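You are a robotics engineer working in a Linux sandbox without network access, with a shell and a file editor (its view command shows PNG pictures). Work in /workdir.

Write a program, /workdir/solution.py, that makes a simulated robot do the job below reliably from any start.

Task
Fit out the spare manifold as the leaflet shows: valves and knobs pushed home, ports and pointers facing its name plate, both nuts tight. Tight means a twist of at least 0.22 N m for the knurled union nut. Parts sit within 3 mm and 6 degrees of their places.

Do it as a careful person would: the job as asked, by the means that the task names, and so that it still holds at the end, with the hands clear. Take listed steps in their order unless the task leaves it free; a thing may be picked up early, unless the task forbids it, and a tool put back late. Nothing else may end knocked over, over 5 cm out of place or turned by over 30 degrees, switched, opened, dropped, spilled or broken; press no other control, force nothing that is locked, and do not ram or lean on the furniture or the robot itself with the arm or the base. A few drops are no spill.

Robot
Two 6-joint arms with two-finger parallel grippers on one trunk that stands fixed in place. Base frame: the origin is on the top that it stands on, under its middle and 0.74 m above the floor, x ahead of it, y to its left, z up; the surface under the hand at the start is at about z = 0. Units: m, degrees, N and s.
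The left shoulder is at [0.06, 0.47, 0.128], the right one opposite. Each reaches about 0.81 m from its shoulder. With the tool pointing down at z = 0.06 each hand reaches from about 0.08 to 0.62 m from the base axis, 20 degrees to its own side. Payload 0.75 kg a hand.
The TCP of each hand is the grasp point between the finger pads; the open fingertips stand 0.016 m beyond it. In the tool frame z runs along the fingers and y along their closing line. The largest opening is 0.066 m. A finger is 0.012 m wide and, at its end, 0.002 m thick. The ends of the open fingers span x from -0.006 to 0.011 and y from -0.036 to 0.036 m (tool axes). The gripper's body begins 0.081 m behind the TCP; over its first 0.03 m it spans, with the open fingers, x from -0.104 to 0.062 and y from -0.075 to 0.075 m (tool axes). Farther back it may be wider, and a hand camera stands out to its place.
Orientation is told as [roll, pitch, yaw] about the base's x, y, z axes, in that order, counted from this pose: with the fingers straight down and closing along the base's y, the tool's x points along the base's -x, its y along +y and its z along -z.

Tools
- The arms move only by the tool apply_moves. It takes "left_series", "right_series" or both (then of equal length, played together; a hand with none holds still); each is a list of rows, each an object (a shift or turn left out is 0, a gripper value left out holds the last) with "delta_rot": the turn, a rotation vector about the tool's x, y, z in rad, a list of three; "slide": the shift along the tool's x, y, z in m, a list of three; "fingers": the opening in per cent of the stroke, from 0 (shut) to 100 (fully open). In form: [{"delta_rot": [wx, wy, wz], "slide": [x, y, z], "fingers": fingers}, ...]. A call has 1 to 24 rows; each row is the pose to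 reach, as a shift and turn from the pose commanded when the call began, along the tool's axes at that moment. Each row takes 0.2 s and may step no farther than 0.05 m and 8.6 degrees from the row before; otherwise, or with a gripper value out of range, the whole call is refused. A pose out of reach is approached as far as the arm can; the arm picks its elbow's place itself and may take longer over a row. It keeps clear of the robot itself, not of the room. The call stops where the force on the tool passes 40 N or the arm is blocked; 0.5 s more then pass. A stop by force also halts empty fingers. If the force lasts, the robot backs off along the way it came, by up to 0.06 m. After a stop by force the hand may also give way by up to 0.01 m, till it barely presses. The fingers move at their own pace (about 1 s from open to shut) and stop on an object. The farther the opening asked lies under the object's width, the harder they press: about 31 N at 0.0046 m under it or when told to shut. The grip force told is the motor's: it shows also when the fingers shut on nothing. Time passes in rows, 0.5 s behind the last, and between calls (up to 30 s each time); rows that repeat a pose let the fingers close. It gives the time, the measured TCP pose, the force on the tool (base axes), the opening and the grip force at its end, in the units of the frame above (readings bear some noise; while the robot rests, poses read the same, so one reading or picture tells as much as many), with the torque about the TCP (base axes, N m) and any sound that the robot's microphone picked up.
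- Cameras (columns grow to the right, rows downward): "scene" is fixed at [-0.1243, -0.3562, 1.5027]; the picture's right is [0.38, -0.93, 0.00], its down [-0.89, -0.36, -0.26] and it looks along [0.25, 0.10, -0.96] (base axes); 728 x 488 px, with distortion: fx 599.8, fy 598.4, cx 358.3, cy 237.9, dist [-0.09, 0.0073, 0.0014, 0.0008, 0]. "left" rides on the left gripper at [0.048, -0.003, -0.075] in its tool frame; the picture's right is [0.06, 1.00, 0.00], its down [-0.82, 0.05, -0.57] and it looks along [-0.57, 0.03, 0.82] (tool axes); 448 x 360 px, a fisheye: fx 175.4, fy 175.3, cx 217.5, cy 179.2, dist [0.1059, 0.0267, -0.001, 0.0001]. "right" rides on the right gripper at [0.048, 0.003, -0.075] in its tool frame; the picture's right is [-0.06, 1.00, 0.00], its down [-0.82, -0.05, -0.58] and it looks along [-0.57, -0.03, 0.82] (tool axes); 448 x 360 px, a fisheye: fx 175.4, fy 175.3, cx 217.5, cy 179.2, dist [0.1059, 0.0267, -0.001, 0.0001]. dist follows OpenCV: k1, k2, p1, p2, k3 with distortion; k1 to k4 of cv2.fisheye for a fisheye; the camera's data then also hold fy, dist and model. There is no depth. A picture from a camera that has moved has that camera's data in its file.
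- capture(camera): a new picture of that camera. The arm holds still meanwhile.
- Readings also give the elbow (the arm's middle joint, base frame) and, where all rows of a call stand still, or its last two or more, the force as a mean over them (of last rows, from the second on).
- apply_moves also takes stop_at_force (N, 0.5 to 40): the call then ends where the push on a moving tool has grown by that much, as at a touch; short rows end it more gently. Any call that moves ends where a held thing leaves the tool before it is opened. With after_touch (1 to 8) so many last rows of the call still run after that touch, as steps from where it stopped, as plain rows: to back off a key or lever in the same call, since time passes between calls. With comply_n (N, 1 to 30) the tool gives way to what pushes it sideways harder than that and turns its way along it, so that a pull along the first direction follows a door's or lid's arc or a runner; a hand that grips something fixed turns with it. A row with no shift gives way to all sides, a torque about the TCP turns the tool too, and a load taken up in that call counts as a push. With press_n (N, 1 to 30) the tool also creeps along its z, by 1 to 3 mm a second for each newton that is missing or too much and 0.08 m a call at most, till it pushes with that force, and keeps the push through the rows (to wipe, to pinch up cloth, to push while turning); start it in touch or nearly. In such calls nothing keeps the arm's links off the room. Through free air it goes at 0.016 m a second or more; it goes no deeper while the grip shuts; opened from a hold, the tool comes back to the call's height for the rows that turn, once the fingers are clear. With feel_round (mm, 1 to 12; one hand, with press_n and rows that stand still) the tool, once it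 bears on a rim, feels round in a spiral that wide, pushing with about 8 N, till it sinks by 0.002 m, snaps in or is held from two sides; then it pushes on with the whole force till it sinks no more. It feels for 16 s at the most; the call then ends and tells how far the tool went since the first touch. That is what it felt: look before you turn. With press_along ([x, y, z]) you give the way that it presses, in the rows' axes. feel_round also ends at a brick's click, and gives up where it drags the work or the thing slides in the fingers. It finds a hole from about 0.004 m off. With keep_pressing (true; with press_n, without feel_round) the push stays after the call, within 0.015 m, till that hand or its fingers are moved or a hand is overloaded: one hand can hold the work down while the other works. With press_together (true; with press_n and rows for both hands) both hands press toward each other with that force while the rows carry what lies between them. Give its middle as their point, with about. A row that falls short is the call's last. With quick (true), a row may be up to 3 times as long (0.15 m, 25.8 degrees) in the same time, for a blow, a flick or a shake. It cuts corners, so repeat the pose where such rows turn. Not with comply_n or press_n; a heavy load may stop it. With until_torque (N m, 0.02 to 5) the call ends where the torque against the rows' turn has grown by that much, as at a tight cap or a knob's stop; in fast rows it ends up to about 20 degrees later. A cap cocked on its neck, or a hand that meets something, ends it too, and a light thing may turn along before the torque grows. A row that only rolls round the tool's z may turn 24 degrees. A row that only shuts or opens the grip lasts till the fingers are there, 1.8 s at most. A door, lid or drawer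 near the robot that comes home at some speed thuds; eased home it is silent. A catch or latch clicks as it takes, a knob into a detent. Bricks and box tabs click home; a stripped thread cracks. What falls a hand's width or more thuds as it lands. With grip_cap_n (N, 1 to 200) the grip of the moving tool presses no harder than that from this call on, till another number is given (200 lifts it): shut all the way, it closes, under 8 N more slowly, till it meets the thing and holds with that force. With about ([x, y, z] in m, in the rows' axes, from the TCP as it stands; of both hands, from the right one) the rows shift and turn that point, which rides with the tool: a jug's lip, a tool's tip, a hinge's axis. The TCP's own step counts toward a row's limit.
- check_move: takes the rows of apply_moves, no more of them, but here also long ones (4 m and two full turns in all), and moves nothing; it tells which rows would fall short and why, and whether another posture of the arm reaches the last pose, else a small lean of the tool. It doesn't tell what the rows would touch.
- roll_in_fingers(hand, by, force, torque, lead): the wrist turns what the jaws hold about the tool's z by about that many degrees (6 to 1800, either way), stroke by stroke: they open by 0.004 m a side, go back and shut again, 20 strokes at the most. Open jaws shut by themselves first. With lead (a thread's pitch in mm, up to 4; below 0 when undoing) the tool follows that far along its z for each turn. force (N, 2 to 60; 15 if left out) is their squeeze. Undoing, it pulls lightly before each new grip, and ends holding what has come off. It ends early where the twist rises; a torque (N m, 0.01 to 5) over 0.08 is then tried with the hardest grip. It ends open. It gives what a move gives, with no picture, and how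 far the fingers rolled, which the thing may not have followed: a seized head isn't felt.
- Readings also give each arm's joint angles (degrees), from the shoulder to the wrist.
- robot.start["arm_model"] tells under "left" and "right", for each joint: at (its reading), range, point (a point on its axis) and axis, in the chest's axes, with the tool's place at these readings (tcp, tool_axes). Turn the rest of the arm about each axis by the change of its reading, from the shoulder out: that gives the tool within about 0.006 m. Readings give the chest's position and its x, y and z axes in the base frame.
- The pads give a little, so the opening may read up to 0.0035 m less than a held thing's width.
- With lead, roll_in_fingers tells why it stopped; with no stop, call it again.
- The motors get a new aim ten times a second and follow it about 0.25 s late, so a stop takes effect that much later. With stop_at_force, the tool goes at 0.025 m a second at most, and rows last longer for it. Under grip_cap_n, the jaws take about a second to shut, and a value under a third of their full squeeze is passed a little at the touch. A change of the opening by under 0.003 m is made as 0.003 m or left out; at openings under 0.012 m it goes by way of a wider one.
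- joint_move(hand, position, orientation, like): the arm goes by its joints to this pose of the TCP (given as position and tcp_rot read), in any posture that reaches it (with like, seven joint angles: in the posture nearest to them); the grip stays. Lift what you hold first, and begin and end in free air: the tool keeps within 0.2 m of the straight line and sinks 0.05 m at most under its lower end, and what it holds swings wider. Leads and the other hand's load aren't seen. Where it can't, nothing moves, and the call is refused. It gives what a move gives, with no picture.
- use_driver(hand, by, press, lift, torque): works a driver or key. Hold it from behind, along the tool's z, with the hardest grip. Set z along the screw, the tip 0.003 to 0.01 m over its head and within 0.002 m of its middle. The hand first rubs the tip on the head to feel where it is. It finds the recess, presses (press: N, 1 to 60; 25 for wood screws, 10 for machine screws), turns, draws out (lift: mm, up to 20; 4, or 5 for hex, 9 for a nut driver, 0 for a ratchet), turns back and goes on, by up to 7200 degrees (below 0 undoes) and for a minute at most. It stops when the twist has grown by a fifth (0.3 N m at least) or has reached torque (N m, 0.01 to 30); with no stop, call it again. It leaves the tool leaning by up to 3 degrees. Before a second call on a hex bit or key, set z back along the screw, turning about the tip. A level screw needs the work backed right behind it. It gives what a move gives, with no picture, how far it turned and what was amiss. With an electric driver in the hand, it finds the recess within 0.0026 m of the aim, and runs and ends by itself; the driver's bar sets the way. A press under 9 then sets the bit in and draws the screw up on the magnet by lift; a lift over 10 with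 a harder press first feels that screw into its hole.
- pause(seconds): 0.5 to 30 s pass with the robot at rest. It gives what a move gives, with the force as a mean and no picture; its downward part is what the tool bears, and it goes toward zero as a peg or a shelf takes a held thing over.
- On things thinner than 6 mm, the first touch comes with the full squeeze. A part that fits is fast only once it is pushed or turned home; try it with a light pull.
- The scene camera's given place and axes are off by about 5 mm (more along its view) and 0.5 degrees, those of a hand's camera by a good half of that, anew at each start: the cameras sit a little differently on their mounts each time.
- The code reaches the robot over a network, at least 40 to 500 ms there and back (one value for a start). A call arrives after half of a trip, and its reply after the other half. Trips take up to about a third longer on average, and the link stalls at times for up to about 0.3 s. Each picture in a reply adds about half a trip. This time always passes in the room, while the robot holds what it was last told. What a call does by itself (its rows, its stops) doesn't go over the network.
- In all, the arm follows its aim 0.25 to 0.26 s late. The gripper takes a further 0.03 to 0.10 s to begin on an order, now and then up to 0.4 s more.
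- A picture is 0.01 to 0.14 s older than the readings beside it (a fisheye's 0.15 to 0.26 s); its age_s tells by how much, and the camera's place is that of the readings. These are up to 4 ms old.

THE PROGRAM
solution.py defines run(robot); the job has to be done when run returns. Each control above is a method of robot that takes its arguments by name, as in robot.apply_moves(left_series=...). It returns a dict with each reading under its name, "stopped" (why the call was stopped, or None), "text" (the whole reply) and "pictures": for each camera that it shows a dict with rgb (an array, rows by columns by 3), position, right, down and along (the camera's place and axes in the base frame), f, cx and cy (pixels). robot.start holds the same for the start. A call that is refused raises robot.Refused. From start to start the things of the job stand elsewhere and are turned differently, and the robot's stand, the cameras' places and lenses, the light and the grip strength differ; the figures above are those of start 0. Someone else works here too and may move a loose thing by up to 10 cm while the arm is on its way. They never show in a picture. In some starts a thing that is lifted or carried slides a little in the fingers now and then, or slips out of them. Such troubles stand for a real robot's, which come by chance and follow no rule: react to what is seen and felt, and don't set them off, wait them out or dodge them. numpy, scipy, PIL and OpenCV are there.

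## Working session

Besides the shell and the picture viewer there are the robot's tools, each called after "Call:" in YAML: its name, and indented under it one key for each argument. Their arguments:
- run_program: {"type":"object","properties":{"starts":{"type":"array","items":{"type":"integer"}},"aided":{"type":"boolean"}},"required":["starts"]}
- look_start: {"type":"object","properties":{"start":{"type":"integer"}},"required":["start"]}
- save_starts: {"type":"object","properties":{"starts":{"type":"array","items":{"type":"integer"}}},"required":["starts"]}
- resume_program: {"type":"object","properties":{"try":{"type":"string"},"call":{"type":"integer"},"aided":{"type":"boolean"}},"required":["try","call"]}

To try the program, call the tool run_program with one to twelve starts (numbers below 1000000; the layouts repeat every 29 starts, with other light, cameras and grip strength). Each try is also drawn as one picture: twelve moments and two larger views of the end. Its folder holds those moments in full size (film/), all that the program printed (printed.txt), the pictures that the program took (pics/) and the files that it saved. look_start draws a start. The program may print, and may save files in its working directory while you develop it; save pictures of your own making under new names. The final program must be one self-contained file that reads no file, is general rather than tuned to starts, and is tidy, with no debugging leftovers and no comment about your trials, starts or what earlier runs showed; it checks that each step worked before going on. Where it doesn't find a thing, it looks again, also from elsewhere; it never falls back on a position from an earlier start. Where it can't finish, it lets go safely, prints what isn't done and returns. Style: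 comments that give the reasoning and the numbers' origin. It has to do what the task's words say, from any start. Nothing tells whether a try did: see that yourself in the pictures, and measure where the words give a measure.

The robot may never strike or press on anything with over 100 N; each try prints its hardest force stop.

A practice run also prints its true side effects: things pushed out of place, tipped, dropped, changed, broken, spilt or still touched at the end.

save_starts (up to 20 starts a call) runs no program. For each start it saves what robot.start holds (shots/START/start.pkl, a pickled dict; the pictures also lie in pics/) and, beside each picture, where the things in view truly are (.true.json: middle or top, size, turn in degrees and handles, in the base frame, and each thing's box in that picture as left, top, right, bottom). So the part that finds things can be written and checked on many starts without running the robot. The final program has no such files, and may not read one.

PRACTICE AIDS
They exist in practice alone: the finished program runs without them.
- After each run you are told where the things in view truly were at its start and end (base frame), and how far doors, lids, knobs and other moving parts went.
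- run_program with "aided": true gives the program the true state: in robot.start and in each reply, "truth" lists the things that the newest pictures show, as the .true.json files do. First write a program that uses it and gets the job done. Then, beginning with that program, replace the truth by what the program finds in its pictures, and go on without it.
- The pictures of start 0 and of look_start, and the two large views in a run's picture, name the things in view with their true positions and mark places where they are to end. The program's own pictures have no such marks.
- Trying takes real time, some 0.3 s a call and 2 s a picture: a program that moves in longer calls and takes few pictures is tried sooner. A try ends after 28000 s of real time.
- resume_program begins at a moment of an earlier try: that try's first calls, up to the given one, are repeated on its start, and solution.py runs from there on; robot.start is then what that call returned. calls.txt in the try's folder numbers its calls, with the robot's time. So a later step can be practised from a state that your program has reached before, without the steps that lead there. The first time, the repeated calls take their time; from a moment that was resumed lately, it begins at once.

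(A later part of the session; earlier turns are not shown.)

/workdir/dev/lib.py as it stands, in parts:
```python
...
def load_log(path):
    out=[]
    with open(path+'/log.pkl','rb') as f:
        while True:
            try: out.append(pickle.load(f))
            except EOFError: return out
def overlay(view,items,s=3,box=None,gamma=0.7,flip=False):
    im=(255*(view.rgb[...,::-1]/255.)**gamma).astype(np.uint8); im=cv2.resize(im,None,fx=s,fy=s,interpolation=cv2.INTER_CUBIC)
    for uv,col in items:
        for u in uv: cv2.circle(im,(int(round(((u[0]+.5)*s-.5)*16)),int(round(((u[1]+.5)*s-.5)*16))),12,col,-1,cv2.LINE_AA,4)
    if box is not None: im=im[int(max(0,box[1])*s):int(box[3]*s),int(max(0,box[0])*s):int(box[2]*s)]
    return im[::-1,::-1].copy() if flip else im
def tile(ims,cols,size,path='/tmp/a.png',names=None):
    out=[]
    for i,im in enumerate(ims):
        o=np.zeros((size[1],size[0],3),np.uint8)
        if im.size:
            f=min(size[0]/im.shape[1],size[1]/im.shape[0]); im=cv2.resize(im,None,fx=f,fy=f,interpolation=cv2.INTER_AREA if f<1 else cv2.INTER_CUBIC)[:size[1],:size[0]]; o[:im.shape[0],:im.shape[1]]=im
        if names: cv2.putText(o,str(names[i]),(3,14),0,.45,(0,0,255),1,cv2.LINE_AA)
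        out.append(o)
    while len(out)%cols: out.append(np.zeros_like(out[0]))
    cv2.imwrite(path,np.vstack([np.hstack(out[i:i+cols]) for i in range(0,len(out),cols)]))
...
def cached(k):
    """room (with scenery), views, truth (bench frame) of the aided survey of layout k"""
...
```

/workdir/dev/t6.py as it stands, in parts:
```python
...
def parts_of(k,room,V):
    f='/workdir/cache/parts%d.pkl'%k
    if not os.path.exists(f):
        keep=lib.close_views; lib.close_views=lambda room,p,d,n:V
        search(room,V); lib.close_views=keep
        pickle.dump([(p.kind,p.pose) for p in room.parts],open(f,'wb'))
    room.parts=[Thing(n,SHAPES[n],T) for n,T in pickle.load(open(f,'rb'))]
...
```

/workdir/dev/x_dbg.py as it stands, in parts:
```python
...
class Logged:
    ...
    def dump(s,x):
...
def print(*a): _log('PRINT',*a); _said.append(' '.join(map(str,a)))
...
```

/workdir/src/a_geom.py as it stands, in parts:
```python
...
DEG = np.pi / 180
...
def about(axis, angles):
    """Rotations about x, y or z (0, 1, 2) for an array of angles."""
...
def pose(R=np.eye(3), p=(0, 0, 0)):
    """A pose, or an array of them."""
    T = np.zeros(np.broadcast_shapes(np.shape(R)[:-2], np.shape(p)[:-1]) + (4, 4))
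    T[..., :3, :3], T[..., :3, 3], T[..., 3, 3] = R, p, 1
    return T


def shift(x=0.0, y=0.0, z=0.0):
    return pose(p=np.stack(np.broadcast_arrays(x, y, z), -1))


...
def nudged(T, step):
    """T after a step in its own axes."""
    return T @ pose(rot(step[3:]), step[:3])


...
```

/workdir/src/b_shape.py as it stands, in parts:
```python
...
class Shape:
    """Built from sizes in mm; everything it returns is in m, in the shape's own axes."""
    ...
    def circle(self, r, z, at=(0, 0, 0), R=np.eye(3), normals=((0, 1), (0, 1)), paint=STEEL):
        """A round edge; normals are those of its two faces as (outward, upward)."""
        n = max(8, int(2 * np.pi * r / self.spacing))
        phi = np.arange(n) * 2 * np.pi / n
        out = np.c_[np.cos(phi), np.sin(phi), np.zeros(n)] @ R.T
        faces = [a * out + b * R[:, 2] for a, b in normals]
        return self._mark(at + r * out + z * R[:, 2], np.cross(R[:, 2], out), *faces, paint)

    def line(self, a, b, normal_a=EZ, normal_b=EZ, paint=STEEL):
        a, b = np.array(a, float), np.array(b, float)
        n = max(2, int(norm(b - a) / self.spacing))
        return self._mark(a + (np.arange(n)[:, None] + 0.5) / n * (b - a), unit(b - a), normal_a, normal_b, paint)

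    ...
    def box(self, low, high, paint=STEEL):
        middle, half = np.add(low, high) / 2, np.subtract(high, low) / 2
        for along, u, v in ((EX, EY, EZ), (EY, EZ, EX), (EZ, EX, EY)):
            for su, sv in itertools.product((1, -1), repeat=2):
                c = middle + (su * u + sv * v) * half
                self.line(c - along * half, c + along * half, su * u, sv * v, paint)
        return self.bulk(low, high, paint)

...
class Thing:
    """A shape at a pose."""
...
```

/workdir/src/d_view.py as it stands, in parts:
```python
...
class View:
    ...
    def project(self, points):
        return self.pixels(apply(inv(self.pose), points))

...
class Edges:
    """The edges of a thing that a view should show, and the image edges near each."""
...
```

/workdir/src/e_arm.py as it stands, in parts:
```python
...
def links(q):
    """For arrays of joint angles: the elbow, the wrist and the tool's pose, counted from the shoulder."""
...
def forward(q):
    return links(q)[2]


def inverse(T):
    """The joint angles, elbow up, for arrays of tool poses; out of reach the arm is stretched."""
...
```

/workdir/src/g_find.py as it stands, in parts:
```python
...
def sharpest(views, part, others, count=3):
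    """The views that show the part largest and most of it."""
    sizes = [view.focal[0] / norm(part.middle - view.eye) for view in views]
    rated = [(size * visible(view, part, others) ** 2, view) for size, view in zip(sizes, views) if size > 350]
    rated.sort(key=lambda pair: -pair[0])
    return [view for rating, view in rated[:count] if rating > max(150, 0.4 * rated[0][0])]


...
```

```bash
cd /workdir/runs; for k in 0 2 5; do sed -n '1p;16,62p' 018_start$k/dbg.txt | cut -c1-200; echo; done
```

```text
60 113s search done; missing [] cpu 25
60 113s == bring left centring ring
62 123s  recognise ring[-106.1  354.5    6.4] tilt1 hd-0 s1.58(e0.81) err[-0.1  1.5  0.4] tt0 ty-80
62 123s  take left ring[-106.1  354.5    6.4] tilt1 hd-0 s1.27(e0.79) err[-0.1  1.5  0.4] tt0 ty-80 band [0. 0. 0.] lean 0 cost 0.4 toolz [ 0.  0. -1.]
66 136s   last look ring[-106.4  354.3    7.9] tilt0 hd0 s1.80(e0.86) err[-0.4  1.3  1.9] tt0 ty-80
70 140s   closed in [-0.6 -0.   0.6  0.1  0.   0.1] q [-65.3  -1.1 136.   -0.4  45.1  25.5]
73 143s   held w24.3 vs plan [ 0.7  0.  -1.  -0.   0.6 -0.1] vs last [ 0.1 -0.  -0.6  0.1  0.5 -0. ] ring[-106.2  352.1   58.4] tilt0 hd-0 s1.57(e0.76) err[-0.2  1.1  2.4] tt0 ty-79
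73 143s  put 24
76 147s   held w24.3 vs plan [ 0.8  0.1 -0.9  0.3  0.6 -0.1] vs last [ 0.1  0.1  0.1  0.3 -0.1 -0. ] ring[ -1.1 160.5 106.7] tilt0 hd30 s1.41(e0.66) err[-0.1  1.5  1.7] tt0 ty-50
80 150s   sink from [ 0.  -0.2  4.2] q [-63.4  27.5  73.8   0.3  78.4  -3.2]
81 151s   sunk True [-0.4  0.6  1. ] F [ 4.5 -7.4 13.5] w24.3
83 155s  put at ring[  0.  162.1  94.5] tilt0 hd30 err[0.  0.1 2
90 164s  LOSE ring[  0.  162.1  94.5] tilt0 hd30 s1.27(e0.79) err[0.  0.1 2.5] tt0 ty-50
90 164s  search done; missing ['ring'] cpu 35
90 164s  examine left centring ring z92.0 xy [0. 0.] ring[  0.  162.1  92. ] tilt0 hd180 s0.00(e0.00) err[0.  0.1 0. ] tt0 ty-50 0
90 164s PRINT left centring ring: a ring was not where it had been seen
90 164s == search again
125 206s  recognise ring[224.1 186.5   5.4] tilt0 hd0 s0.03(e0.15) err[229.1 -16.5  -1.6] tt8 ty16
125 206s  recognise ring[215.3 194.3   9.5] tilt8 hd0 s0.00(e0.12) err[220.3  -8.7   2.5] tt8 ty16
125 206s  recognise ring[-180.   238.7    6.4] tilt0 hd-0 s0.03(e0.10) err[-175.    35.7   -0.6] tt8 ty16
125 206s  recognise ring[ -6.2 212.8   6.2] tilt0 hd0 s0.04(e0.26) err[-1.2  9.8 -0.8] tt8 ty16
125 206s  recognise ring[-31.2 184.9  11.1] tilt0 hd0 s0.00(e0.15) err[-26.2 -18.1   4.1] tt8 ty16
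125 206s  recognise ring[-99.   64.8   5.8] tilt0 hd0 s0.00(e0.06) err[-99.  -97.2 -86.2] tt0 ty-50
125 206s  search done; missing ['ring'] cpu 38
125 206s     valve[  82.8 -466.8   14.3] tilt91 hd-92 s1.44(e0.81) err[ 0.8 -0.8 -0.7] tt90 ty-92
125 206s     valve[ -76.4 -457.5   15.1] tilt90 hd-45 s1.48(e0.83) err[-0.4 -0.5  0.1] tt90 ty-45
125 206s     valve[-211.7  -49.9   13.5] tilt90 hd123 s1.38(e0.79) err[-0.7  0.1 -1.5] tt90 ty123
125 206s     valve[-72.8 -81.9  17.1] tilt86 hd74 s1.30(e0.71) err[ 0.2 -0.9 -0.9] tt85 ty165
125 206s     nut[160.6  83.3  12.7] tilt1 hd0 s1.53(e0.83) err[ 0.6  0.3 -0.3] tt0 ty34
125 206s     nut[ 59.  -62.5  15. ] tilt5 hd0 s1.53(e0.78) err[ 1.   0.5 -1. ] tt11 ty8
125 206s     knob[228.2 157.9  10.9] tilt91 hd166 s1.35(e0.58) err[ 1.2 -0.1 -1.1] tt90 ty167
125 206s     knob[109.8 450.7  11.9] tilt90 hd122 s1.30(e0.52) err[ 0.8  0.7 -0.1] tt90 ty123
125 206s     knob[-156.4  282.6   11.6] tilt91 hd-120 s1.23(e0.52) err[-0.4  0.6 -0.4] tt90 ty-118
125 206s     knob[-108.2   20.4   11. ] tilt90 hd115 s1.38(e0.56) err[-0.2 -0.6 -1. ] tt90 ty115
125 206s     ring[ -4.7 204.    8. ] tilt1 hd-0 s1.34(e0.74) err[0.3 1.  1. ] tt8 ty16
125 206s     plug[-194.9  223.9   19.5] tilt2 hd-0 s1.41(e0.76) err[ 0.1  0.9 -0.5] tt0 ty-26
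125 206s     nipple[-78.7  96.    9.9] tilt101 hd14 s0.98(e0.47) err[ 0.3 -1.  -0.1] tt101 ty-122
125 206s == search again
160 249s  recognise ring[-25.4 204.1   5.1] tilt4 hd0 s0.01(e0.19) err[-20.4   1.1  -1.9] tt8 ty16
160 249s  recognise ring[ -4.6 221.7   6. ] tilt0 hd0 s0.01(e0.14) err[ 0.4 18.7 -1. ] tt8 ty16
160 249s  recognise ring[-186.   237.1    6. ] tilt0 hd-0 s0.02(e0.08) err[-181.    34.1   -1. ] tt8 ty16
160 249s  search done; missing ['ring'] cpu 39
160 249s     valve[  82.8 -466.8   14.3] tilt91 hd-92 s1.44(e0.81) err[ 0.8 -0.8 -0.7] tt90 ty-92
160 249s     valve[ -76.4 -457.5   15.1] tilt90 hd-45 s1.48(e0.83) err[-0.4 -0.5  0.1] tt90 ty-45
160 249s     valve[-211.7  -49.9   13.5] tilt90 hd123 s1.38(e0.79) err[-0.7  0.1 -1.5] tt90 ty123
160 249s     valve[-72.8 -81.9  17.1] tilt86 hd74 s1.30(e0.71) err[ 0.2 -0.9 -0.9] tt85 ty165
160 249s     nut[160.6  83.3  12.7] tilt1 hd0 s1.53(e0.83) err[ 0.6  0.3 -0.3] tt0 ty34
160 249s     nut[ 59.  -62.5  15. ] tilt5 hd0 s1.53(e0.78) err[ 1.   0.5 -1. ] tt11 ty8

58 111s search done; missing [] cpu 23
58 111s == bring left centring ring
61 133s  recognise ring[-18.9 287.1  10.7] tilt0 hd0 s1.82(e0.85) err[ 0.1  2.1 -1.3] tt0 ty131
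61 133s  take left ring[-18.9 287.1  10.7] tilt0 hd0 s1.47(e0.76) err[ 0.1  2.1 -1.3] tt0 ty131 band [0. 0. 0.] lean 0 cost 1.1 toolz [ 0.  0. -1.]
66 147s   last look ring[-19.4 285.7  12.9] tilt0 hd0 s1.93(e0.86) err[-0.4  0.7  0.9] tt0 ty131
68 150s   closed in [ 0.8 -0.1  0.6 -0.   0.1 -0. ] q [-56.   14.6 112.3  -0.3  53.3  19.5]
71 153s   held w24.5 vs plan [-0.2  0.2 -1.5 -0.2 -0.  -0. ] vs last [ 0.2  0.2 -0.4 -0.6 -0.   0. ] ring[-20.2 288.3  60.4] tilt0 hd-0 s1.47(e0.68) err[-0.2  1.3  1.4] tt1 ty131
71 153s  put 24
74 160s   held w24.5 vs plan [-0.4 -0.1 -1.4 -0.3  0.1 -0. ] vs last [-0.2 -0.3  0.1 -0.1  0.2 -0. ] ring[ -0.3 162.9 106.7] tilt1 hd165 s1.30(e0.63) err[ 0.7 -0.1  0.7] tt0 ty-64
77 162s   sink from [ 0.  -0.3  5.1] q [ -62.3   26.7   74.9    0.5   78.3 -152.1]
78 163s   sunk True [ 0.1 -0.1 -0.2] F [ 1.7 -1.9  5.8] w24.5
80 166s  put at ring[  0.  162.1  94.5] tilt0 hd165 err[0.  0.1 
85 172s  LOSE ring[  0.  162.1  94.5] tilt0 hd165 s1.47(e0.76) err[0.  0.1 2.5] tt0 ty-63
85 172s  search done; missing ['ring'] cpu 38
85 172s  examine left centring ring z92.0 xy [0. 0.] ring[  0.  162.1  92. ] tilt0 hd180 s0.00(e0.00) err[0.  0.1 0. ] tt0 ty-63 0
85 172s PRINT left centring ring: a ring was not where it had been seen
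85 172s == search again
128 223s  recognise ring[264.  460.   20.5] tilt0 hd0 s0.00(e0.00) err[264.  298.  -71.5] tt0 ty-63
128 223s  recognise ring[282. 452.   6.] tilt0 hd0 s0.00(e0.00) err[282. 290. -86.] tt0 ty-63
128 223s  recognise ring[-122.3  182.6    6. ] tilt0 hd0 s0.02(e0.10) err[ 2.7 20.6  0. ] tt0 ty-135
128 223s  recognise ring[-99.4 154.1   5.9] tilt0 hd0 s0.00(e0.07) err[25.6 -7.9 -0.1] tt0 ty-135
128 223s  recognise ring[280. 430.   6.] tilt0 hd0 s0.00(e0.00) err[280. 268. -86.] tt0 ty-63
128 223s  search done; missing ['ring'] cpu 40
128 223s     valve[  90.8 -438.4   14.9] tilt89 hd155 s1.45(e0.81) err[ 0.8 -1.4 -0.1] tt90 ty155
128 223s     valve[171.3 -55.3  14. ] tilt91 hd139 s1.42(e0.78) err[ 0.3 -0.3 -1. ] tt90 ty139
128 223s     valve[ 153.5 -291.1   18. ] tilt90 hd11 s1.20(e0.69) err[ 0.5 -1.1  0. ] tt90 ty11
128 223s     valve[ -27.3 -401.6   14.5] tilt83 hd-143 s1.27(e0.76) err[-0.3 -0.6 -1.5] tt83 ty-109
128 223s     nut[121.1 410.5  13.1] tilt1 hd-0 s1.47(e0.76) err[1.1 0.5 0.1] tt0 ty142
128 223s     nut[-152.3   76.3   14.1] tilt1 hd0 s1.36(e0.73) err[-0.3 -0.7  1.1] tt0 ty88
128 223s     knob[-150.8  -43.1   10.6] tilt90 hd-114 s1.04(e0.43) err[-0.8 -0.1 -2.4] tt90 ty-113
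128 223s     knob[99.5 54.3 11.1] tilt90 hd-73 s1.23(e0.49) err[-0.5  0.3 -0.9] tt90 ty-73
128 223s     knob[204.  168.7  10.8] tilt90 hd-39 s1.32(e0.53) err[-0.   0.7 -1.2] tt90 ty-39
128 223s     knob[ 75.7 -28.4  11.3] tilt90 hd-107 s0.97(e0.44) err[ 0.7  0.6 -3.7] tt90 ty73
128 223s     plug[-76.8  88.5  19.8] tilt1 hd-0 s1.46(e0.77) err[ 0.2  0.5 -0.2] tt0 ty79
128 223s     ring[-126.3  161.6    7.2] tilt0 hd-0 s1.20(e0.76) err[-1.3 -0.4  1.2] tt0 ty-135
128 223s     nipple[ 93.5 126.3  18.8] tilt0 hd0 s1.35(e0.64) err[ 0.5  0.3 -1.2] tt0 ty-116
128 223s == search again
161 267s  recognise ring[280. 464.   6.] tilt0 hd0 s0.00(e0.00) err[280. 302. -86.] tt0 ty-63
161 267s  recognise ring[264. 434.  21.] tilt0 hd0 s0.00(e0.00) err[264. 272. -71.] tt0 ty-63
161 267s  recognise ring[280. 446.   6.] tilt0 hd0 s0.00(e0.00) err[280. 284. -86.] tt0 ty-63
161 267s  recognise ring[-71.1 117.3   5.9] tilt0 hd-0 s0.00(e0.10) err[ 53.9 -44.7  -0.1] tt0 ty-135
161 267s  recognise ring[-149.3  171.1    8.7] tilt0 hd0 s0.00(e0.07) err[-24.3   9.1   2.7] tt0 ty-135
161 267s  recognise ring[264.  470.   20.5] tilt0 hd0 s0.00(e0.00) err[264.  308.  -71.5] tt0 ty-63
161 267s  recognise ring[104.3  17.3   6.3] tilt0 hd-0 s0.00(e0.07) err[ 104.3 -144.7  -85.7] tt0 ty-63
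161 267s  recognise ring[-73.2  70.    5.9] tilt0 hd-0 s0.02(e0.09) err[ 51.8 -92.   -0.1] tt0 ty-135
161 267s  search done; missing ['ring'] cpu 42
161 267s     valve[  90.8 -438.4   14.9] tilt89 hd155 s1.45(e0.81) err[ 0.8 -1.4 -0.1] tt90 ty155
161 267s     valve[171.3 -55.3  14. ] tilt91 hd139 s1.42(e0.78) err[ 0.3 -0.3 -1. ] tt90 ty139

53 88s search done; missing [] cpu 12
53 88s == bring left centring ring
56 115s  recognise ring[ 65.4 382.5   5.6] tilt1 hd-0 s1.42(e0.75) err[-0.6 -0.5 -0.4] tt0 ty149
56 115s  take left ring[ 65.4 382.5   5.6] tilt1 hd-0 s1.18(e0.73) err[-0.6 -0.5 -0.4] tt0 ty149 band [0. 0. 0.] lean 0 cost 1.0 toolz [ 0.  0. -1.]
58 120s   last look ring[ 66.  383.    6.7] tilt0 hd0 s1.72(e0.86) err[-0.  -0.   0.7] tt0 ty149
63 125s   closed in [-1.5  0.4  0.1  0.1 -0.1  0.2] q [-35.3  12.2 116.7   0.4  51.1 -65.5]
66 128s   held w24.4 vs plan [ 1.8 -0.1 -0.3 -0.4 -1.2  0. ] vs last [-0.2 -0.7  0.1  0.  -1.3  0. ] ring[ 66.7 383.8  55.1] tilt1 hd0 s1.61(e0.78) err[ 0.7 -0.2  1.1] tt0 ty150
66 128s  put 24
69 134s   held w24.4 vs plan [ 1.7 -0.1  0.2 -0.1 -0.5  0. ] vs last [-0.1  0.   0.4  0.3  0.7  0. ] ring[  1.4 160.6 106.5] tilt1 hd-105 s1.33(e0.66) err[-0.6  0.6 -0.5] tt1 ty45
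73 138s   sink from [-0.1  0.6  6.8] q [-62.9  28.   71.7   0.1  80.8  12. ]
74 139s   sunk True [-0.5 -1.1  2.1] F [-1.5  0.6  2.9] w24.4
76 142s  put at ring[  0.  162.1  94.5] tilt0 hd-105 err[0.  0.1
82 152s  LOSE ring[  0.  162.1  94.5] tilt0 hd-105 s1.18(e0.73) err[0.  0.1 2.5] tt0 ty49
82 152s  search done; missing ['ring'] cpu 25
82 152s  examine left centring ring z92.0 xy [0. 0.] ring[  0.  162.1  92. ] tilt0 hd180 s0.00(e0.00) err[0.  0.1 0. ] tt0 ty49 0
82 152s PRINT left centring ring: a ring was not where it had been seen
82 152s == search again
123 203s  recognise ring[268. 430.  21.] tilt0 hd0 s0.00(e0.00) err[268. 268. -71.] tt0 ty49
123 203s  recognise ring[162.8 135.1   6.1] tilt0 hd0 s0.00(e0.06) err[162.8 -26.9 -85.9] tt0 ty49
123 203s  recognise ring[284. 444.   6.] tilt0 hd0 s0.00(e0.00) err[284. 282. -86.] tt0 ty49
123 203s  search done; missing ['ring'] cpu 27
123 203s     valve[ 181.9 -160.4   14.7] tilt90 hd164 s1.47(e0.82) err[-0.1 -0.4 -0.3] tt90 ty164
123 203s     valve[ 88.  -92.1  15.5] tilt90 hd-100 s1.32(e0.75) err[ 0.  -0.1  0.5] tt90 ty-100
123 203s     valve[ 130.2 -284.5   19.7] tilt90 hd146 s1.32(e0.77) err[ 0.2 -0.5  0.7] tt90 ty146
123 203s     valve[ -78.3 -140.6   16.3] tilt88 hd129 s1.37(e0.76) err[0.7 0.4 0.3] tt85 ty161
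123 203s     nut[57.3 98.9 13.8] tilt2 hd0 s1.35(e0.72) err[ 2.3 -0.1 -2.2] tt12 ty118
123 203s     nut[-110.4   51.3   12.8] tilt0 hd-0 s1.49(e0.81) err[ 0.6  0.3 -0.2] tt0 ty110
123 203s     knob[205.1 294.   12.5] tilt91 hd132 s1.13(e0.48) err[ 0.1 -0.   0.5] tt90 ty135
123 203s     knob[-101.8  230.6   11.8] tilt90 hd-22 s1.19(e0.50) err[ 0.2  0.6 -0.2] tt90 ty-22
123 203s     knob[68.6 19.6 11.2] tilt90 hd-27 s1.41(e0.56) err[-0.4 -0.4 -0.8] tt90 ty-27
123 203s     knob[-49.7 183.8  15.1] tilt94 hd-170 s1.13(e0.49) err[ 1.3 -0.2 -0.9] tt91 ty-172
123 203s     plug[140.6 114.   19.4] tilt0 hd0 s1.38(e0.74) err[ 0.6 -0.  -0.6] tt0 ty177
123 203s     ring[-111.2  108.     7.7] tilt0 hd0 s1.21(e0.75) err[-0.2  0.   1.7] tt0 ty169
123 203s     nipple[182.5 409.8  19.3] tilt2 hd-0 s1.13(e0.52) err[ 0.5 -0.2 -0.7] tt0 ty-161
123 203s == search again
156 249s  recognise ring[282. 470.   6.] tilt0 hd0 s0.00(e0.00) err[282. 308. -86.] tt0 ty49
156 249s  recognise ring[133.6 145.2   6.2] tilt0 hd0 s0.00(e0.05) err[133.6 -16.8 -85.8] tt0 ty49
156 249s  recognise ring[280. 436.   6.] tilt0 hd0 s0.00(e0.00) err[280. 274. -86.] tt0 ty49
156 249s  recognise ring[266.  472.   18.5] tilt0 hd0 s0.00(e0.00) err[266.  310.  -73.5] tt0 ty49
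156 249s  recognise ring[111.1 122.3   5.9] tilt0 hd0 s0.00(e0.05) err[111.1 -39.7 -86.1] tt0 ty49
156 249s  recognise ring[264.  444.   19.5] tilt0 hd0 s0.00(e0.00) err[264.  282.  -72.5] tt0 ty49
156 249s  recognise ring[-101.2  136.5    5.8] tilt0 hd-0 s0.00(e0.06) err[ 9.8 28.5 -0.2] tt0 ty169
156 249s  search done; missing ['ring'] cpu 29
156 249s     valve[ 181.9 -160.4   14.7] tilt90 hd164 s1.47(e0.82) err[-0.1 -0.4 -0.3] tt90 ty164
156 249s     valve[ 88.  -92.1  15.5] tilt90 hd-100 s1.32(e0.75) err[ 0.  -0.1  0.5] tt90 ty-100
156 249s     valve[ 130.2 -284.5   19.7] tilt90 hd146 s1.32(e0.77) err[ 0.2 -0.5  0.7] tt90 ty146
156 249s     valve[ -78.3 -140.6   16.3] tilt88 hd129 s1.37(e0.76) err[0.7 0.4 0.3] tt85 ty161
156 249s     nut[57.3 98.9 13.8] tilt2 hd0 s1.35(e0.72) err[ 2.3 -0.1 -2.2] tt12 ty118
```

```bash
cd /workdir/runs; for k in 0 2 5; do grep -n PRINT 018_start$k/dbg.txt | cut -d' ' -f3- | cut -d: -f2 | uniq -c | head -8; done; grep -A22 "== bring" 018_start0/dbg.txt | tail -23 | cut -c1-190
```

```text
      1  a ring was not where it had been seen
      1  the ring has slid in the fingers
     91  there is no place to put the ring down
      1  left centring ring, right centring ring, hose nipple, blanking plug, left union nut, right union nut, valve 1, valve 2, valve 3, valve 4, knob 1, knob 2, knob 3, knob 4
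      1  a ring was not where it had been seen
      1  the ring has slid in the fingers
     91  there is no place to put the ring down
      1  left centring ring, right centring ring, hose nipple, blanking plug, left union nut, right union nut, valve 1, valve 2, valve 3, valve 4, knob 1, knob 2, knob 3, knob 4
      1  a ring was not where it had been seen
      1  the fingers met something
      1  the ring has slid in the fingers
     90  there is no place to put the ring down
      1  left centring ring, right centring ring, hose nipple, blanking plug, left union nut, right union nut, valve 1, valve 2, valve 3, valve 4, knob 1, knob 2, knob 3, knob 4
207 303s == bring left centring ring
210 311s  recognise ring[ -4.7 204.1   6.1] tilt2 hd0 s1.69(e0.84) err[ 0.3  1.1 -0.9] tt8 ty16
210 311s  take left ring[ -4.7 204.1   6.1] tilt2 hd0 s1.34(e0.74) err[ 0.3  1.1 -0.9] tt8 ty16 band [0. 0. 0.] lean 15 cost 1.6 toolz [ 0.  -0.3 -1. ]
214 321s   last look ring[ -4.8 204.2   6.8] tilt7 hd-0 s1.69(e0.81) err[ 0.2  1.2 -0.2] tt8 ty16
217 324s   closed in [-0.3  0.3 -1.2 -0.2 -0.2 -0.1] q [-56.1  16.8 112.9 -21.6  33.3  50.5]
220 327s   held w24.3 vs plan [ 0.8  0.   0.1  0.3 -3.3  0.2] vs last [-0.3  0.4 -0.7  0.  -3.5 -0. ] ring[ -5.4 204.6  56.2] tilt10 hd-0 s1.54(e0.76) err[-0.4  0.6  0.2] tt8 ty16
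220 327s  put 24
223 330s   held w24.3 vs plan [ 0.9  0.1  0.   0.4 -3.1  0.2] vs last [ 0.1  0.  -0.1  0.2  0.2 -0. ] ring[  0.1 161.9 107.7] tilt0 hd30 s1.20(e0.60) err[-0.9 -0.1  0.7] tt3 ty46
227 334s   sink from [ 0.4 -1.5  9.8] q [-63.7  18.4  87.3   1.1  61.6  -4.1]
228 335s   sunk False [ 0.9 -1.5  7.3] F [ 1.2 -3.8 25.1] w24.3
230 336s   held w24.3 vs plan [ 0.2  0.1 -1.6  0.1 -3.7  0.3] vs last [-0.7  0.  -1.6 -0.3 -0.6  0.1] ring[ -0.1 162.9 104.4] tilt0 hd30 s1.16(e0.60) err[ 0.9 -1.1  0.4] tt3 ty45
234 339s   sink from [ 1.  -0.8  9. ] q [-63.6  18.9  87.1   0.9  62.2  -4.3]
235 341s   sunk False [ 1.3 -1.8  5.9] F [ 1.8  1.2 31.9] w24.3
237 342s   held w24.3 vs plan [ 3.4  0.  -9.2  0.3 -7.7  0.2] vs last [ 3.3 -0.  -7.6  0.2 -4.  -0. ] ring[ -4.1 167.4 107.6] tilt3 hd30 s0.71(e0.43) err[-1.1  2.4  3.6] tt3 ty43
237 342s PRINT left centring ring: the ring has slid in the fingers
237 342s == put aside
238 342s  held w24.3 vs plan [  5.9  -0.1 -13.4   0.5  -5.6   0.2] vs last [ 2.5 -0.1 -4.2  0.2  2.1 -0. ] ring[ -6.  170.5 111.2] tilt1 hd30 s0.76(e0.48) err[-3.   5.5  7.2] tt3 ty43
238 342s PRINT left centring ring: there is no place to put the ring down
238 342s == put aside
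239 342s  held w24.3 vs plan [  7.2  -0.1 -15.6   0.2  -4.    0.3] vs last [ 1.3 -0.1 -2.2 -0.3  1.6  0.1] ring[ -6.9 172.  113.1] tilt0 hd30 s0.78(e0.53) err[-3.9  7.   9.1] tt3 ty43
239 342s PRINT left centring ring: there is no place to put the ring down
239 342s == put aside
240 342s  held w24.3 vs plan [  7.6  -0.2 -16.5   0.1  -3.3   0.3] vs last [ 0.4 -0.  -0.8 -0.1  0.7  0. ] ring[ -7.2 172.3 114. ] tilt1 hd30 s0.78(e0.54) err[-4.2  7.3 10. ] tt3 ty43
```

```bash
cd /workdir; cat > dev/v.py <<'E'
"""v.py RUN first last [cols] [pattern]: tiles the overlays of those calls"""
import sys,glob,os,cv2,numpy as np
run,a,b=sys.argv[1],int(sys.argv[2]),int(sys.argv[3]); cols=int(sys.argv[4]) if len(sys.argv)>4 else 6; pat=sys.argv[5] if len(sys.argv)>5 else ''
fs=[f for f in sorted(glob.glob('/workdir/runs/%s/v/*%s*.png'%(run,pat))) if a<=int(os.path.basename(f)[:4])<=b][:36]
ims=[cv2.putText(cv2.imread(f),os.path.basename(f)[:-4],(3,14),0,.5,(0,0,255),1,cv2.LINE_AA) for f in fs]
while len(ims)%cols: ims.append(np.zeros_like(ims[0]))
cv2.imwrite('/tmp/a.png',np.vstack([np.hstack(ims[i:i+cols]) for i in range(0,len(ims),cols)]))
E
python dev/v.py 018_start0 208 240 5
```

```text
(no output)
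```

View /tmp/a.png

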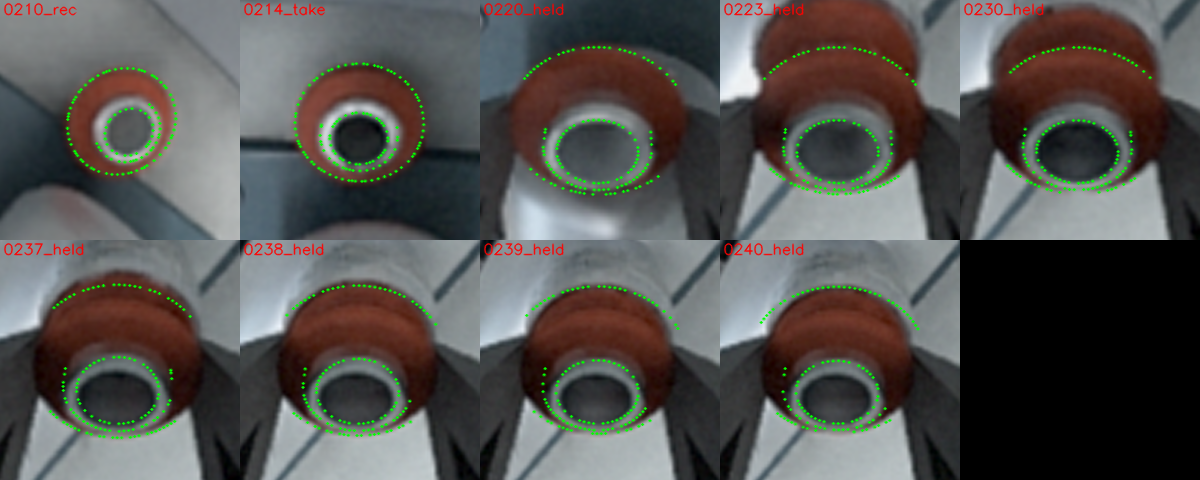

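```bash
cd /workdir/dev; export OMP_NUM_THREADS=1; grep -B8 "met something" ../runs/018_start5/dbg.txt | cut -c1-170; cat > t7.py <<'E'
import t6
from lib import *
ims=[]
room,V,tr=cached(19); t6.parts_of(19,room,V)
print([(t['at']*1e3) for t in tr if 'ring' in t['name']],[p.middle*1e3 for p in room.parts if p.kind=='ring'])
def shots(V,p,n=3):
    for v in sharpest(V,p,room.fixed)[:n]: u=v.project(p.middle); ims.append(overlay(v,[(Edges(v,p,gap=3).uv,(0,255,0))],4,(*(u-36),*(u+36))))
for p in room.parts:
    if p.kind=='ring': shots(V,p,2)
room,V,tr=cached(2)
t=[t for t in tr if 'knob' in t['name'] and t['at'][2]>.014][0]; print(t)
shots(V,Thing('x',Shape().box((-1,-1,-1),(1,1,1)),shift(*t['at'])))
L=load_log('/workdir/runs/018_start2')
for n,k,r in L[50:59]:
    if n=='capture': ims.append(cv2.resize(list(r['pictures'].values())[0]['rgb'][60:260,120:320,::-1],None,fx=2,fy=2))
tile(ims,5,(300,300))
E
python t7.py
```

```text
201 309s     knob[-49.7 183.8  15.1] tilt94 hd-170 s1.13(e0.49) err[ 1.3 -0.2 -0.9] tt91 ty-172
201 309s     plug[140.6 114.   19.4] tilt0 hd0 s1.38(e0.74) err[ 0.6 -0.  -0.6] tt0 ty177
201 309s     ring[-111.2  108.     7.7] tilt0 hd0 s1.21(e0.75) err[-0.2  0.   1.7] tt0 ty169
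201 309s     nipple[182.5 409.8  19.3] tilt2 hd-0 s1.13(e0.52) err[ 0.5 -0.2 -0.7] tt0 ty-161
201 309s == bring left centring ring
204 316s  recognise ring[-112.   107.8    6.5] tilt1 hd0 s1.75(e0.87) err[-1.  -0.2  0.5] tt0 ty169
204 316s  take left ring[-112.   107.8    6.5] tilt1 hd0 s1.21(e0.75) err[-1.  -0.2  0.5] tt0 ty169 band [0. 0. 0.] lean 0 cost 0.4 toolz [ 0.  0. -1.]
208 330s   last look ring[-112.2  108.4    7.4] tilt1 hd-0 s1.62(e0.81) err[-1.2  0.4  1.4] tt0 ty169
214 337s PRINT left centring ring: the fingers met something
[array([-256.,  241.,    6.]), array([-10., 329.,  12.])] [array([-10.26, 329.25,  10.53]), array([184.4 , 165.03,   6.33])]
{'name': 'cream stem knob', 'centre': [0.355, -0.149, 0.015], 'size': [0.029, 0.04, 0.039], 'yaw': 73.0, 'tilt': 90, 'foot_top_z': [-0.003, 0.034], 'at': array([ 0.07, -0.03,  0.01])}
```

View /tmp/a.png

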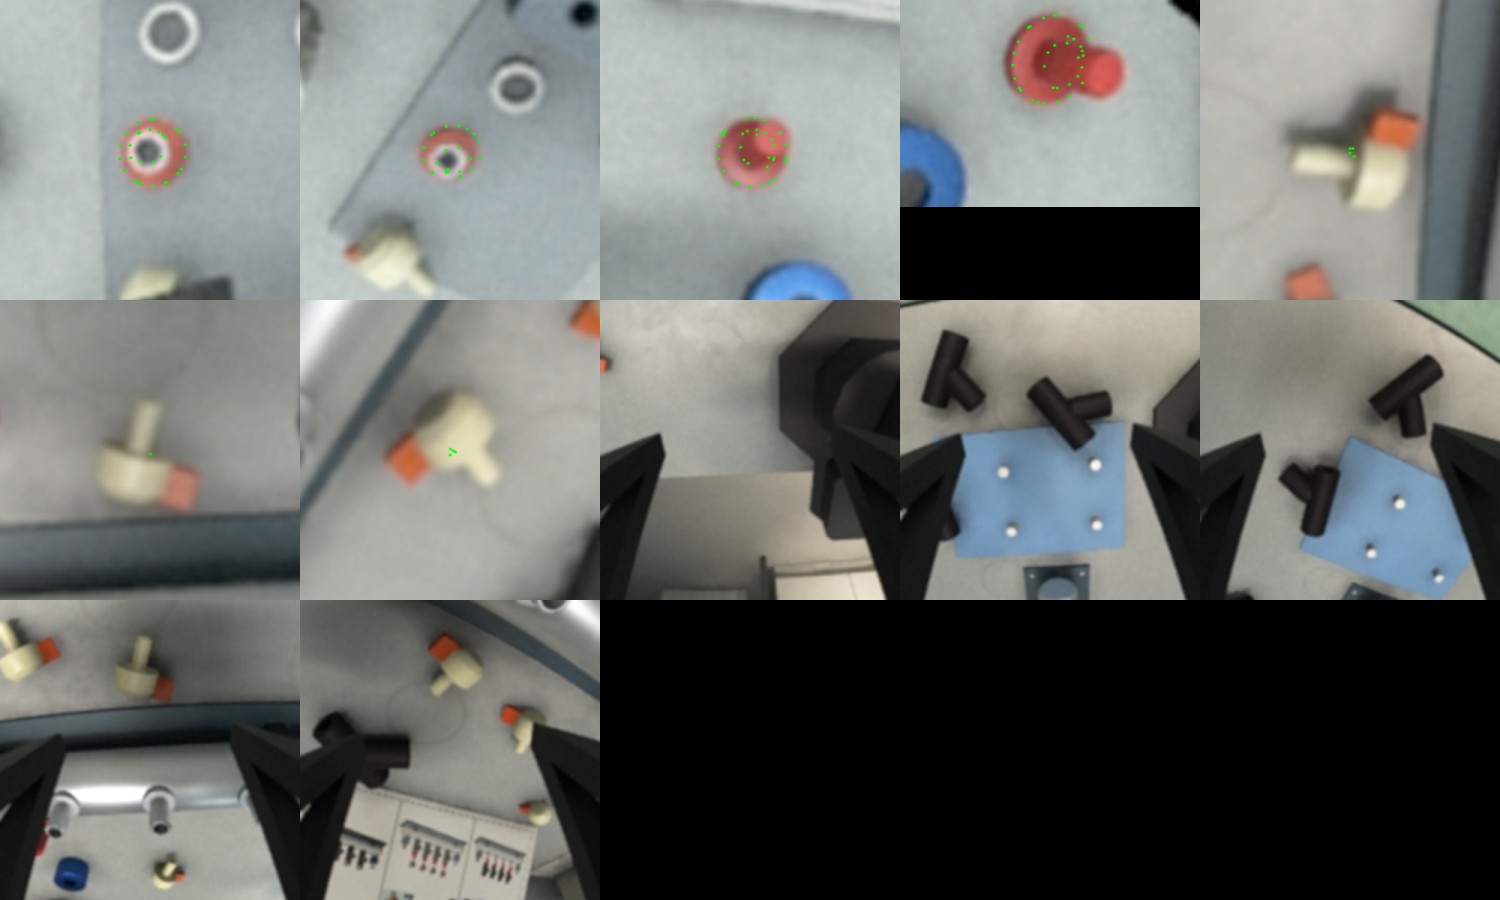

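```bash
cd /workdir/dev; export OMP_NUM_THREADS=1; cat > calls.py <<'E'
"""calls.py RUN first last"""
from lib import *
L=load_log('/workdir/runs/'+sys.argv[1])
for i in range(int(sys.argv[2]),min(len(L),int(sys.argv[3])+1)):
    n,k,r=L[i]
    if n!='apply_moves': print(i,n,k if n!='capture' else ''); continue
    h='left' if 'left_series' in k else 'right'; rows=k[h+'_series']; np.set_printoptions(precision=1)
    print(i,h[0],len(rows),np.array(rows[-1]['slide'])*1e3,np.array(rows[-1]['delta_rot'])/DEG,rows[0].get('fingers','') and round(rows[0]['fingers']),{a:b for a,b in k.items() if 'series' not in a} or '','->',np.array(r[h+'_position'])*1e3,'F',np.array(r[h+'_contact_force']),'Tz',r[h+'_ft_torque'][2],'w',r[h+'_width'],r['stopped'] or '',r.get('heard') or '', np.array(r[h+'_joint angles'])[[0,1,3,4,5,6]] if len(sys.argv)>4 else '')
E
python calls.py 018_start5 205 214 q
```

```text
205 r 17 [ 137.3 -336.5 -351.5] [21.1  3.  43. ]   -> [ 306.3 -467.6  297.6] F [ 1.3  0.1 -5.7] Tz -0.02 w 0.066   [  0.2 -21.9  98.7   0.5 100.1   1.8]
206 l 13 [ 187.7 -346.3    0.3] [ 0.5  0.4 89.8] 64  -> [142.7 109.4 293.4] F [-3.  12.  -8.4] Tz -0.01 w 0.0421   [ 77.6   4.5  71.8  -1.  104.9  -6.3]
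207 l 8 [-134.9    7.8  219.1] [ 0.2 -0.7  0.5] 64  -> [167.4 -20.2  71.1] F [-3.2 15.2 -1.1] Tz -0.01 w 0.0421   [77.9 33.4 71.  -0.8 76.6 -6.4]
208 capture 
209 l 2 [ 5.2  0.6 10.3] [-1.6 -2.2 -0.1]   -> [166.9 -16.   47.2] F [  3.3 -16.2  -1.4] Tz 0.01 w 0.0421   [78.4 33.4 75.9 -2.1 70.9 -5.5]
210 l 1 [-0.5  1.6 -3.9] [ 0.  -0.6 -0.1]   -> [167.2 -16.1  47.6] F [  2.6 -12.2  -3. ] Tz 0.01 w 0.0421   [78.4 33.2 76.2 -2.2 70.4 -5.5]
211 l 1 [-2.6 -0.  -5.4] [ 0.1 -0.5 -0. ]   -> [167.1 -17.5  51.9] F [  1.4 -10.8  -2.5] Tz 0.06 w 0.0421   [78.4 32.6 76.2 -2.1 70.3 -5.6]
212 l 5 [ 7.2 -0.5 50.6] [0.  2.3 0.1]   -> [167.7 -15.7  23.4] F [ 0.9 -3.1  5.5] Tz 0.03 w 0.0421   [78.3 34.3 79.2 -2.2 65.4 -5.6]
213 l 1 [-3.3 -0.3 -4. ] [ 0.  -0.4 -0.1]   -> [167.8 -15.9  23.3] F [-1.3 14.4  0.1] Tz 0.02 w 0.0421   [78.3 34.7 78.5 -2.2 66.2 -5.6]
214 l 3 [ -1.7  -0.4 -69.9] [ 0.  -1.7  0. ]   -> [166.5 -14.3  72.7] F [ 1.3  1.3 -6.1] Tz 0.01 w 0.0421   [78.3 30.8 75.3 -1.9 73.2 -5.6]
```

```bash
cd /workdir/dev; export OMP_NUM_THREADS=1; cat > lag.py <<'E'
from lib import *
def rd(r,h):
    a,b,c=np.array(r[h+'_tcp_rot'])*DEG; return pose(about(2,c)@about(1,b)@about(0,a)@about(1,np.pi),np.array(r[h+'_position'])-(.06,.47 if h=='left' else -.47,.1281))
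def series(path):
    L=load_log(path); aim={}; last={}; out=[]
    for i,(n,k,r) in enumerate(L):
        if n=='joint_move':
            h=k['hand']; aim[h]=rd({h+'_tcp_rot':k['orientation'],h+'_position':k['position']},h); last[h]=inverse(rd(r,h))
        elif n=='apply_moves':
            h='left' if 'left_series' in k else 'right'; rows=k[h+'_series']
            if h not in aim: continue
            C=inverse(np.array([aim[h]]+[nudged(aim[h],np.r_[x['slide'],x['delta_rot']]) for x in rows])); q=inverse(rd(r,h))
            aim[h]=forward(C[-1])
            if r['stopped']: aim[h]=rd(r,h)
            elif 'press_n' in k: del aim[h]
            else: out.append((i,h,C,last[h],q,r[h+'_contact_force']))
            last[h]=q
    return out
if __name__=='__main__':
    D=[(p,)+x for p in sys.argv[1:] for x in series('/workdir/runs/'+p)]; pickle.dump(D,open('/tmp/lag.pkl','wb'))
    ims=[]
    for j in range(6):
      for mode in range(2):
        im=np.full((300,400,3),255,np.uint8); cv2.line(im,(0,150),(400,150),(0,0,0))
        for p,i,h,C,q0,q,F in D:
            if p!=sys.argv[1] and mode==0: continue
            mv=(q-q0)[j]/DEG; lag=(C[-1]-q)[j]/DEG; el,wr,T=links(q)
            arm=np.hypot(*wr[:2]) if j<2 else np.hypot(*(wr-el)[:2]) *2 if j==2 else np.hypot(*T[:2,2])*.6
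            x=200+np.sign(mv)*np.log10(1+abs(mv)/.05)*55 if mode==0 else arm*600
            if mode==1 and abs(mv)<.3: continue
            cv2.circle(im,(int(x),int(150-lag*(70 if j in(1,2) else 200))),2,((255,0,0) if h=='left' else (0,0,255)) if mode==0 else ((0,150,0) if mv>0 else (200,0,200)),-1)
        ims.append(im)
    tile(ims,4,(400,300),names=['j%d %s'%(j,m) for j in range(6) for m in('vs move','vs lever')])
E
python lag.py 018_start5 018_start0 018_start2
```

```text
(no output)
```

View /tmp/a.png

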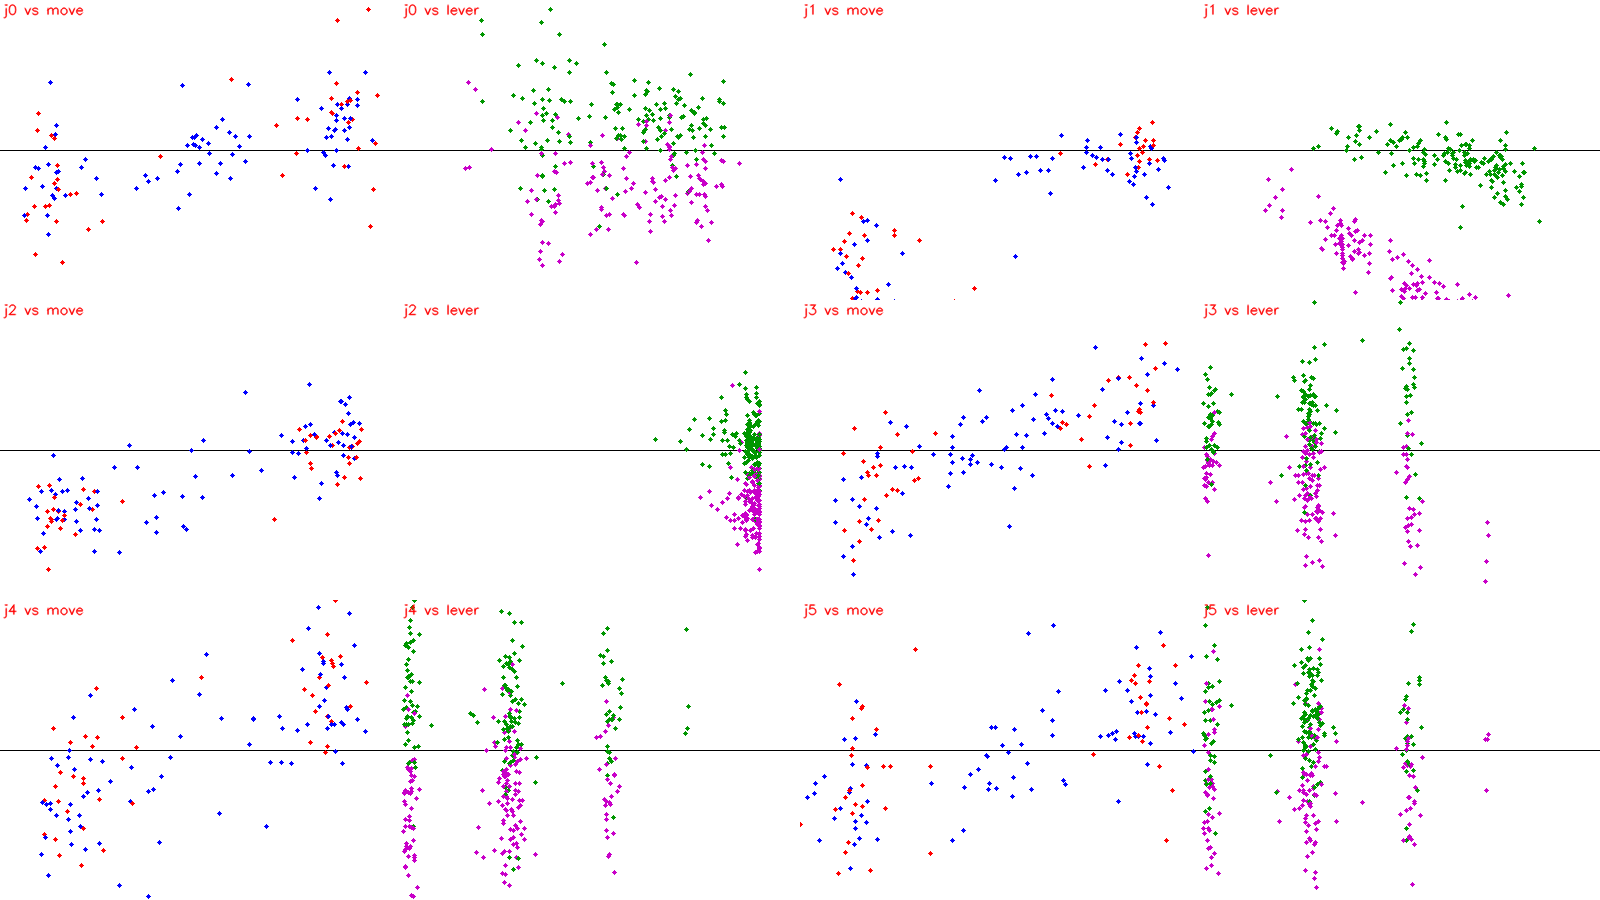

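```bash
cd /workdir/dev; export OMP_NUM_THREADS=1; python lag.py $(cd ../runs; ls -d 018* 01[567]*) ; cat > t7.py <<'E'
from lib import *
D=pickle.load(open('/tmp/lag.pkl','rb')); np.set_printoptions(precision=2)
keys=sorted({(d[0],d[2]) for d in D}); K=np.array([keys.index((d[0],d[2])) for d in D])
q=np.array([d[5] for d in D]); q0=np.array([d[4] for d in D]); C=np.array([d[3][-1] for d in D]); lag=(C-q)/DEG; mv=(q-q0)/DEG
el,wr,T=links(q); out=np.c_[np.cos(q[:,0]),np.sin(q[:,0])]; r=lambda p:np.sum(p[:,:2]*out,1)
hand=wr+.1*T[:,:3,2]
def last(d):
    C=d[3]; s=np.diff(C,axis=0); s=s[abs(s).max(1)>1e-6]; return s[-1]/DEG if len(s) else np.zeros(6)
sp=np.array([last(d) for d in D]); rest=np.array([abs(d[3][-1]-d[3][-2]).max()<1e-6 for d in D])
for j in range(6):
    m=(abs(mv[:,j])>.5)&(np.sign(sp[:,j])==np.sign(mv[:,j])); s=np.sign(mv[:,j])
    g={1:[r(el),r(wr)-r(el),r(hand)-r(wr)],2:[r(wr)-r(el),r(hand)-r(wr)],4:[r(hand)-r(wr)]}.get(j,[])
    X=np.array([np.ones(len(q))]+g+[s]+[s*x for x in g]+[sp[:,j],sp[:,j]*rest]).T
    for it in range(3):
        w=np.linalg.lstsq(X[m],lag[m,j],rcond=None)[0]; e=lag[:,j]-X@w; m&=abs(e)<3.5*e[m].std()
    # per arm & start: offset and slack
    e2=e.copy(); P=[]
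    for k in range(len(keys)):
        mm=m&(K==k)
        if mm.sum()>8: A=np.c_[np.ones(mm.sum()),s[mm]*(1+(3*r(wr)[mm] if j==1 else 0))]; p=np.linalg.lstsq(A,e[mm],rcond=None)[0]; e2[mm]-=A@p; P.append(p)
    small=m&(abs(mv[:,j])<3)
    print(j,m.sum(),w,'sd %.2f -> %.2f'%(e[m].std(),e2[m].std()),'small moves %.2f bias %.2f'%(e2[small].std(),(e2*s)[small].mean()),'per-start sd',np.std(P,0))
E
python t7.py
```

```text
0 1009 [-0.    0.13  0.04 -0.03] sd 0.18 -> 0.17 small moves 0.16 bias -0.05 per-start sd [0.06 0.04]
1 1101 [-0.25 -3.37 -1.62 -1.69  0.47  1.69  1.04  0.71  0.05 -0.04] sd 0.21 -> 0.19 small moves 0.19 bias 0.00 per-start sd [0.06 0.04]
2 1125 [ 0.89 -4.28 -0.49  0.04  1.25  0.27  0.05 -0.03] sd 0.30 -> 0.27 small moves 0.32 bias -0.02 per-start sd [0.09 0.09]
3 1005 [ 0.01  0.12  0.1  -0.06] sd 0.18 -> 0.17 small moves 0.18 bias -0.01 per-start sd [0.05 0.05]
4 1121 [ 0.   -2.58  0.15 -0.28  0.06 -0.03] sd 0.23 -> 0.22 small moves 0.23 bias -0.01 per-start sd [0.05 0.06]
5 1108 [-0.01  0.12  0.04 -0.02] sd 0.23 -> 0.22 small moves 0.23 bias -0.04 per-start sd [0.08 0.06]
```

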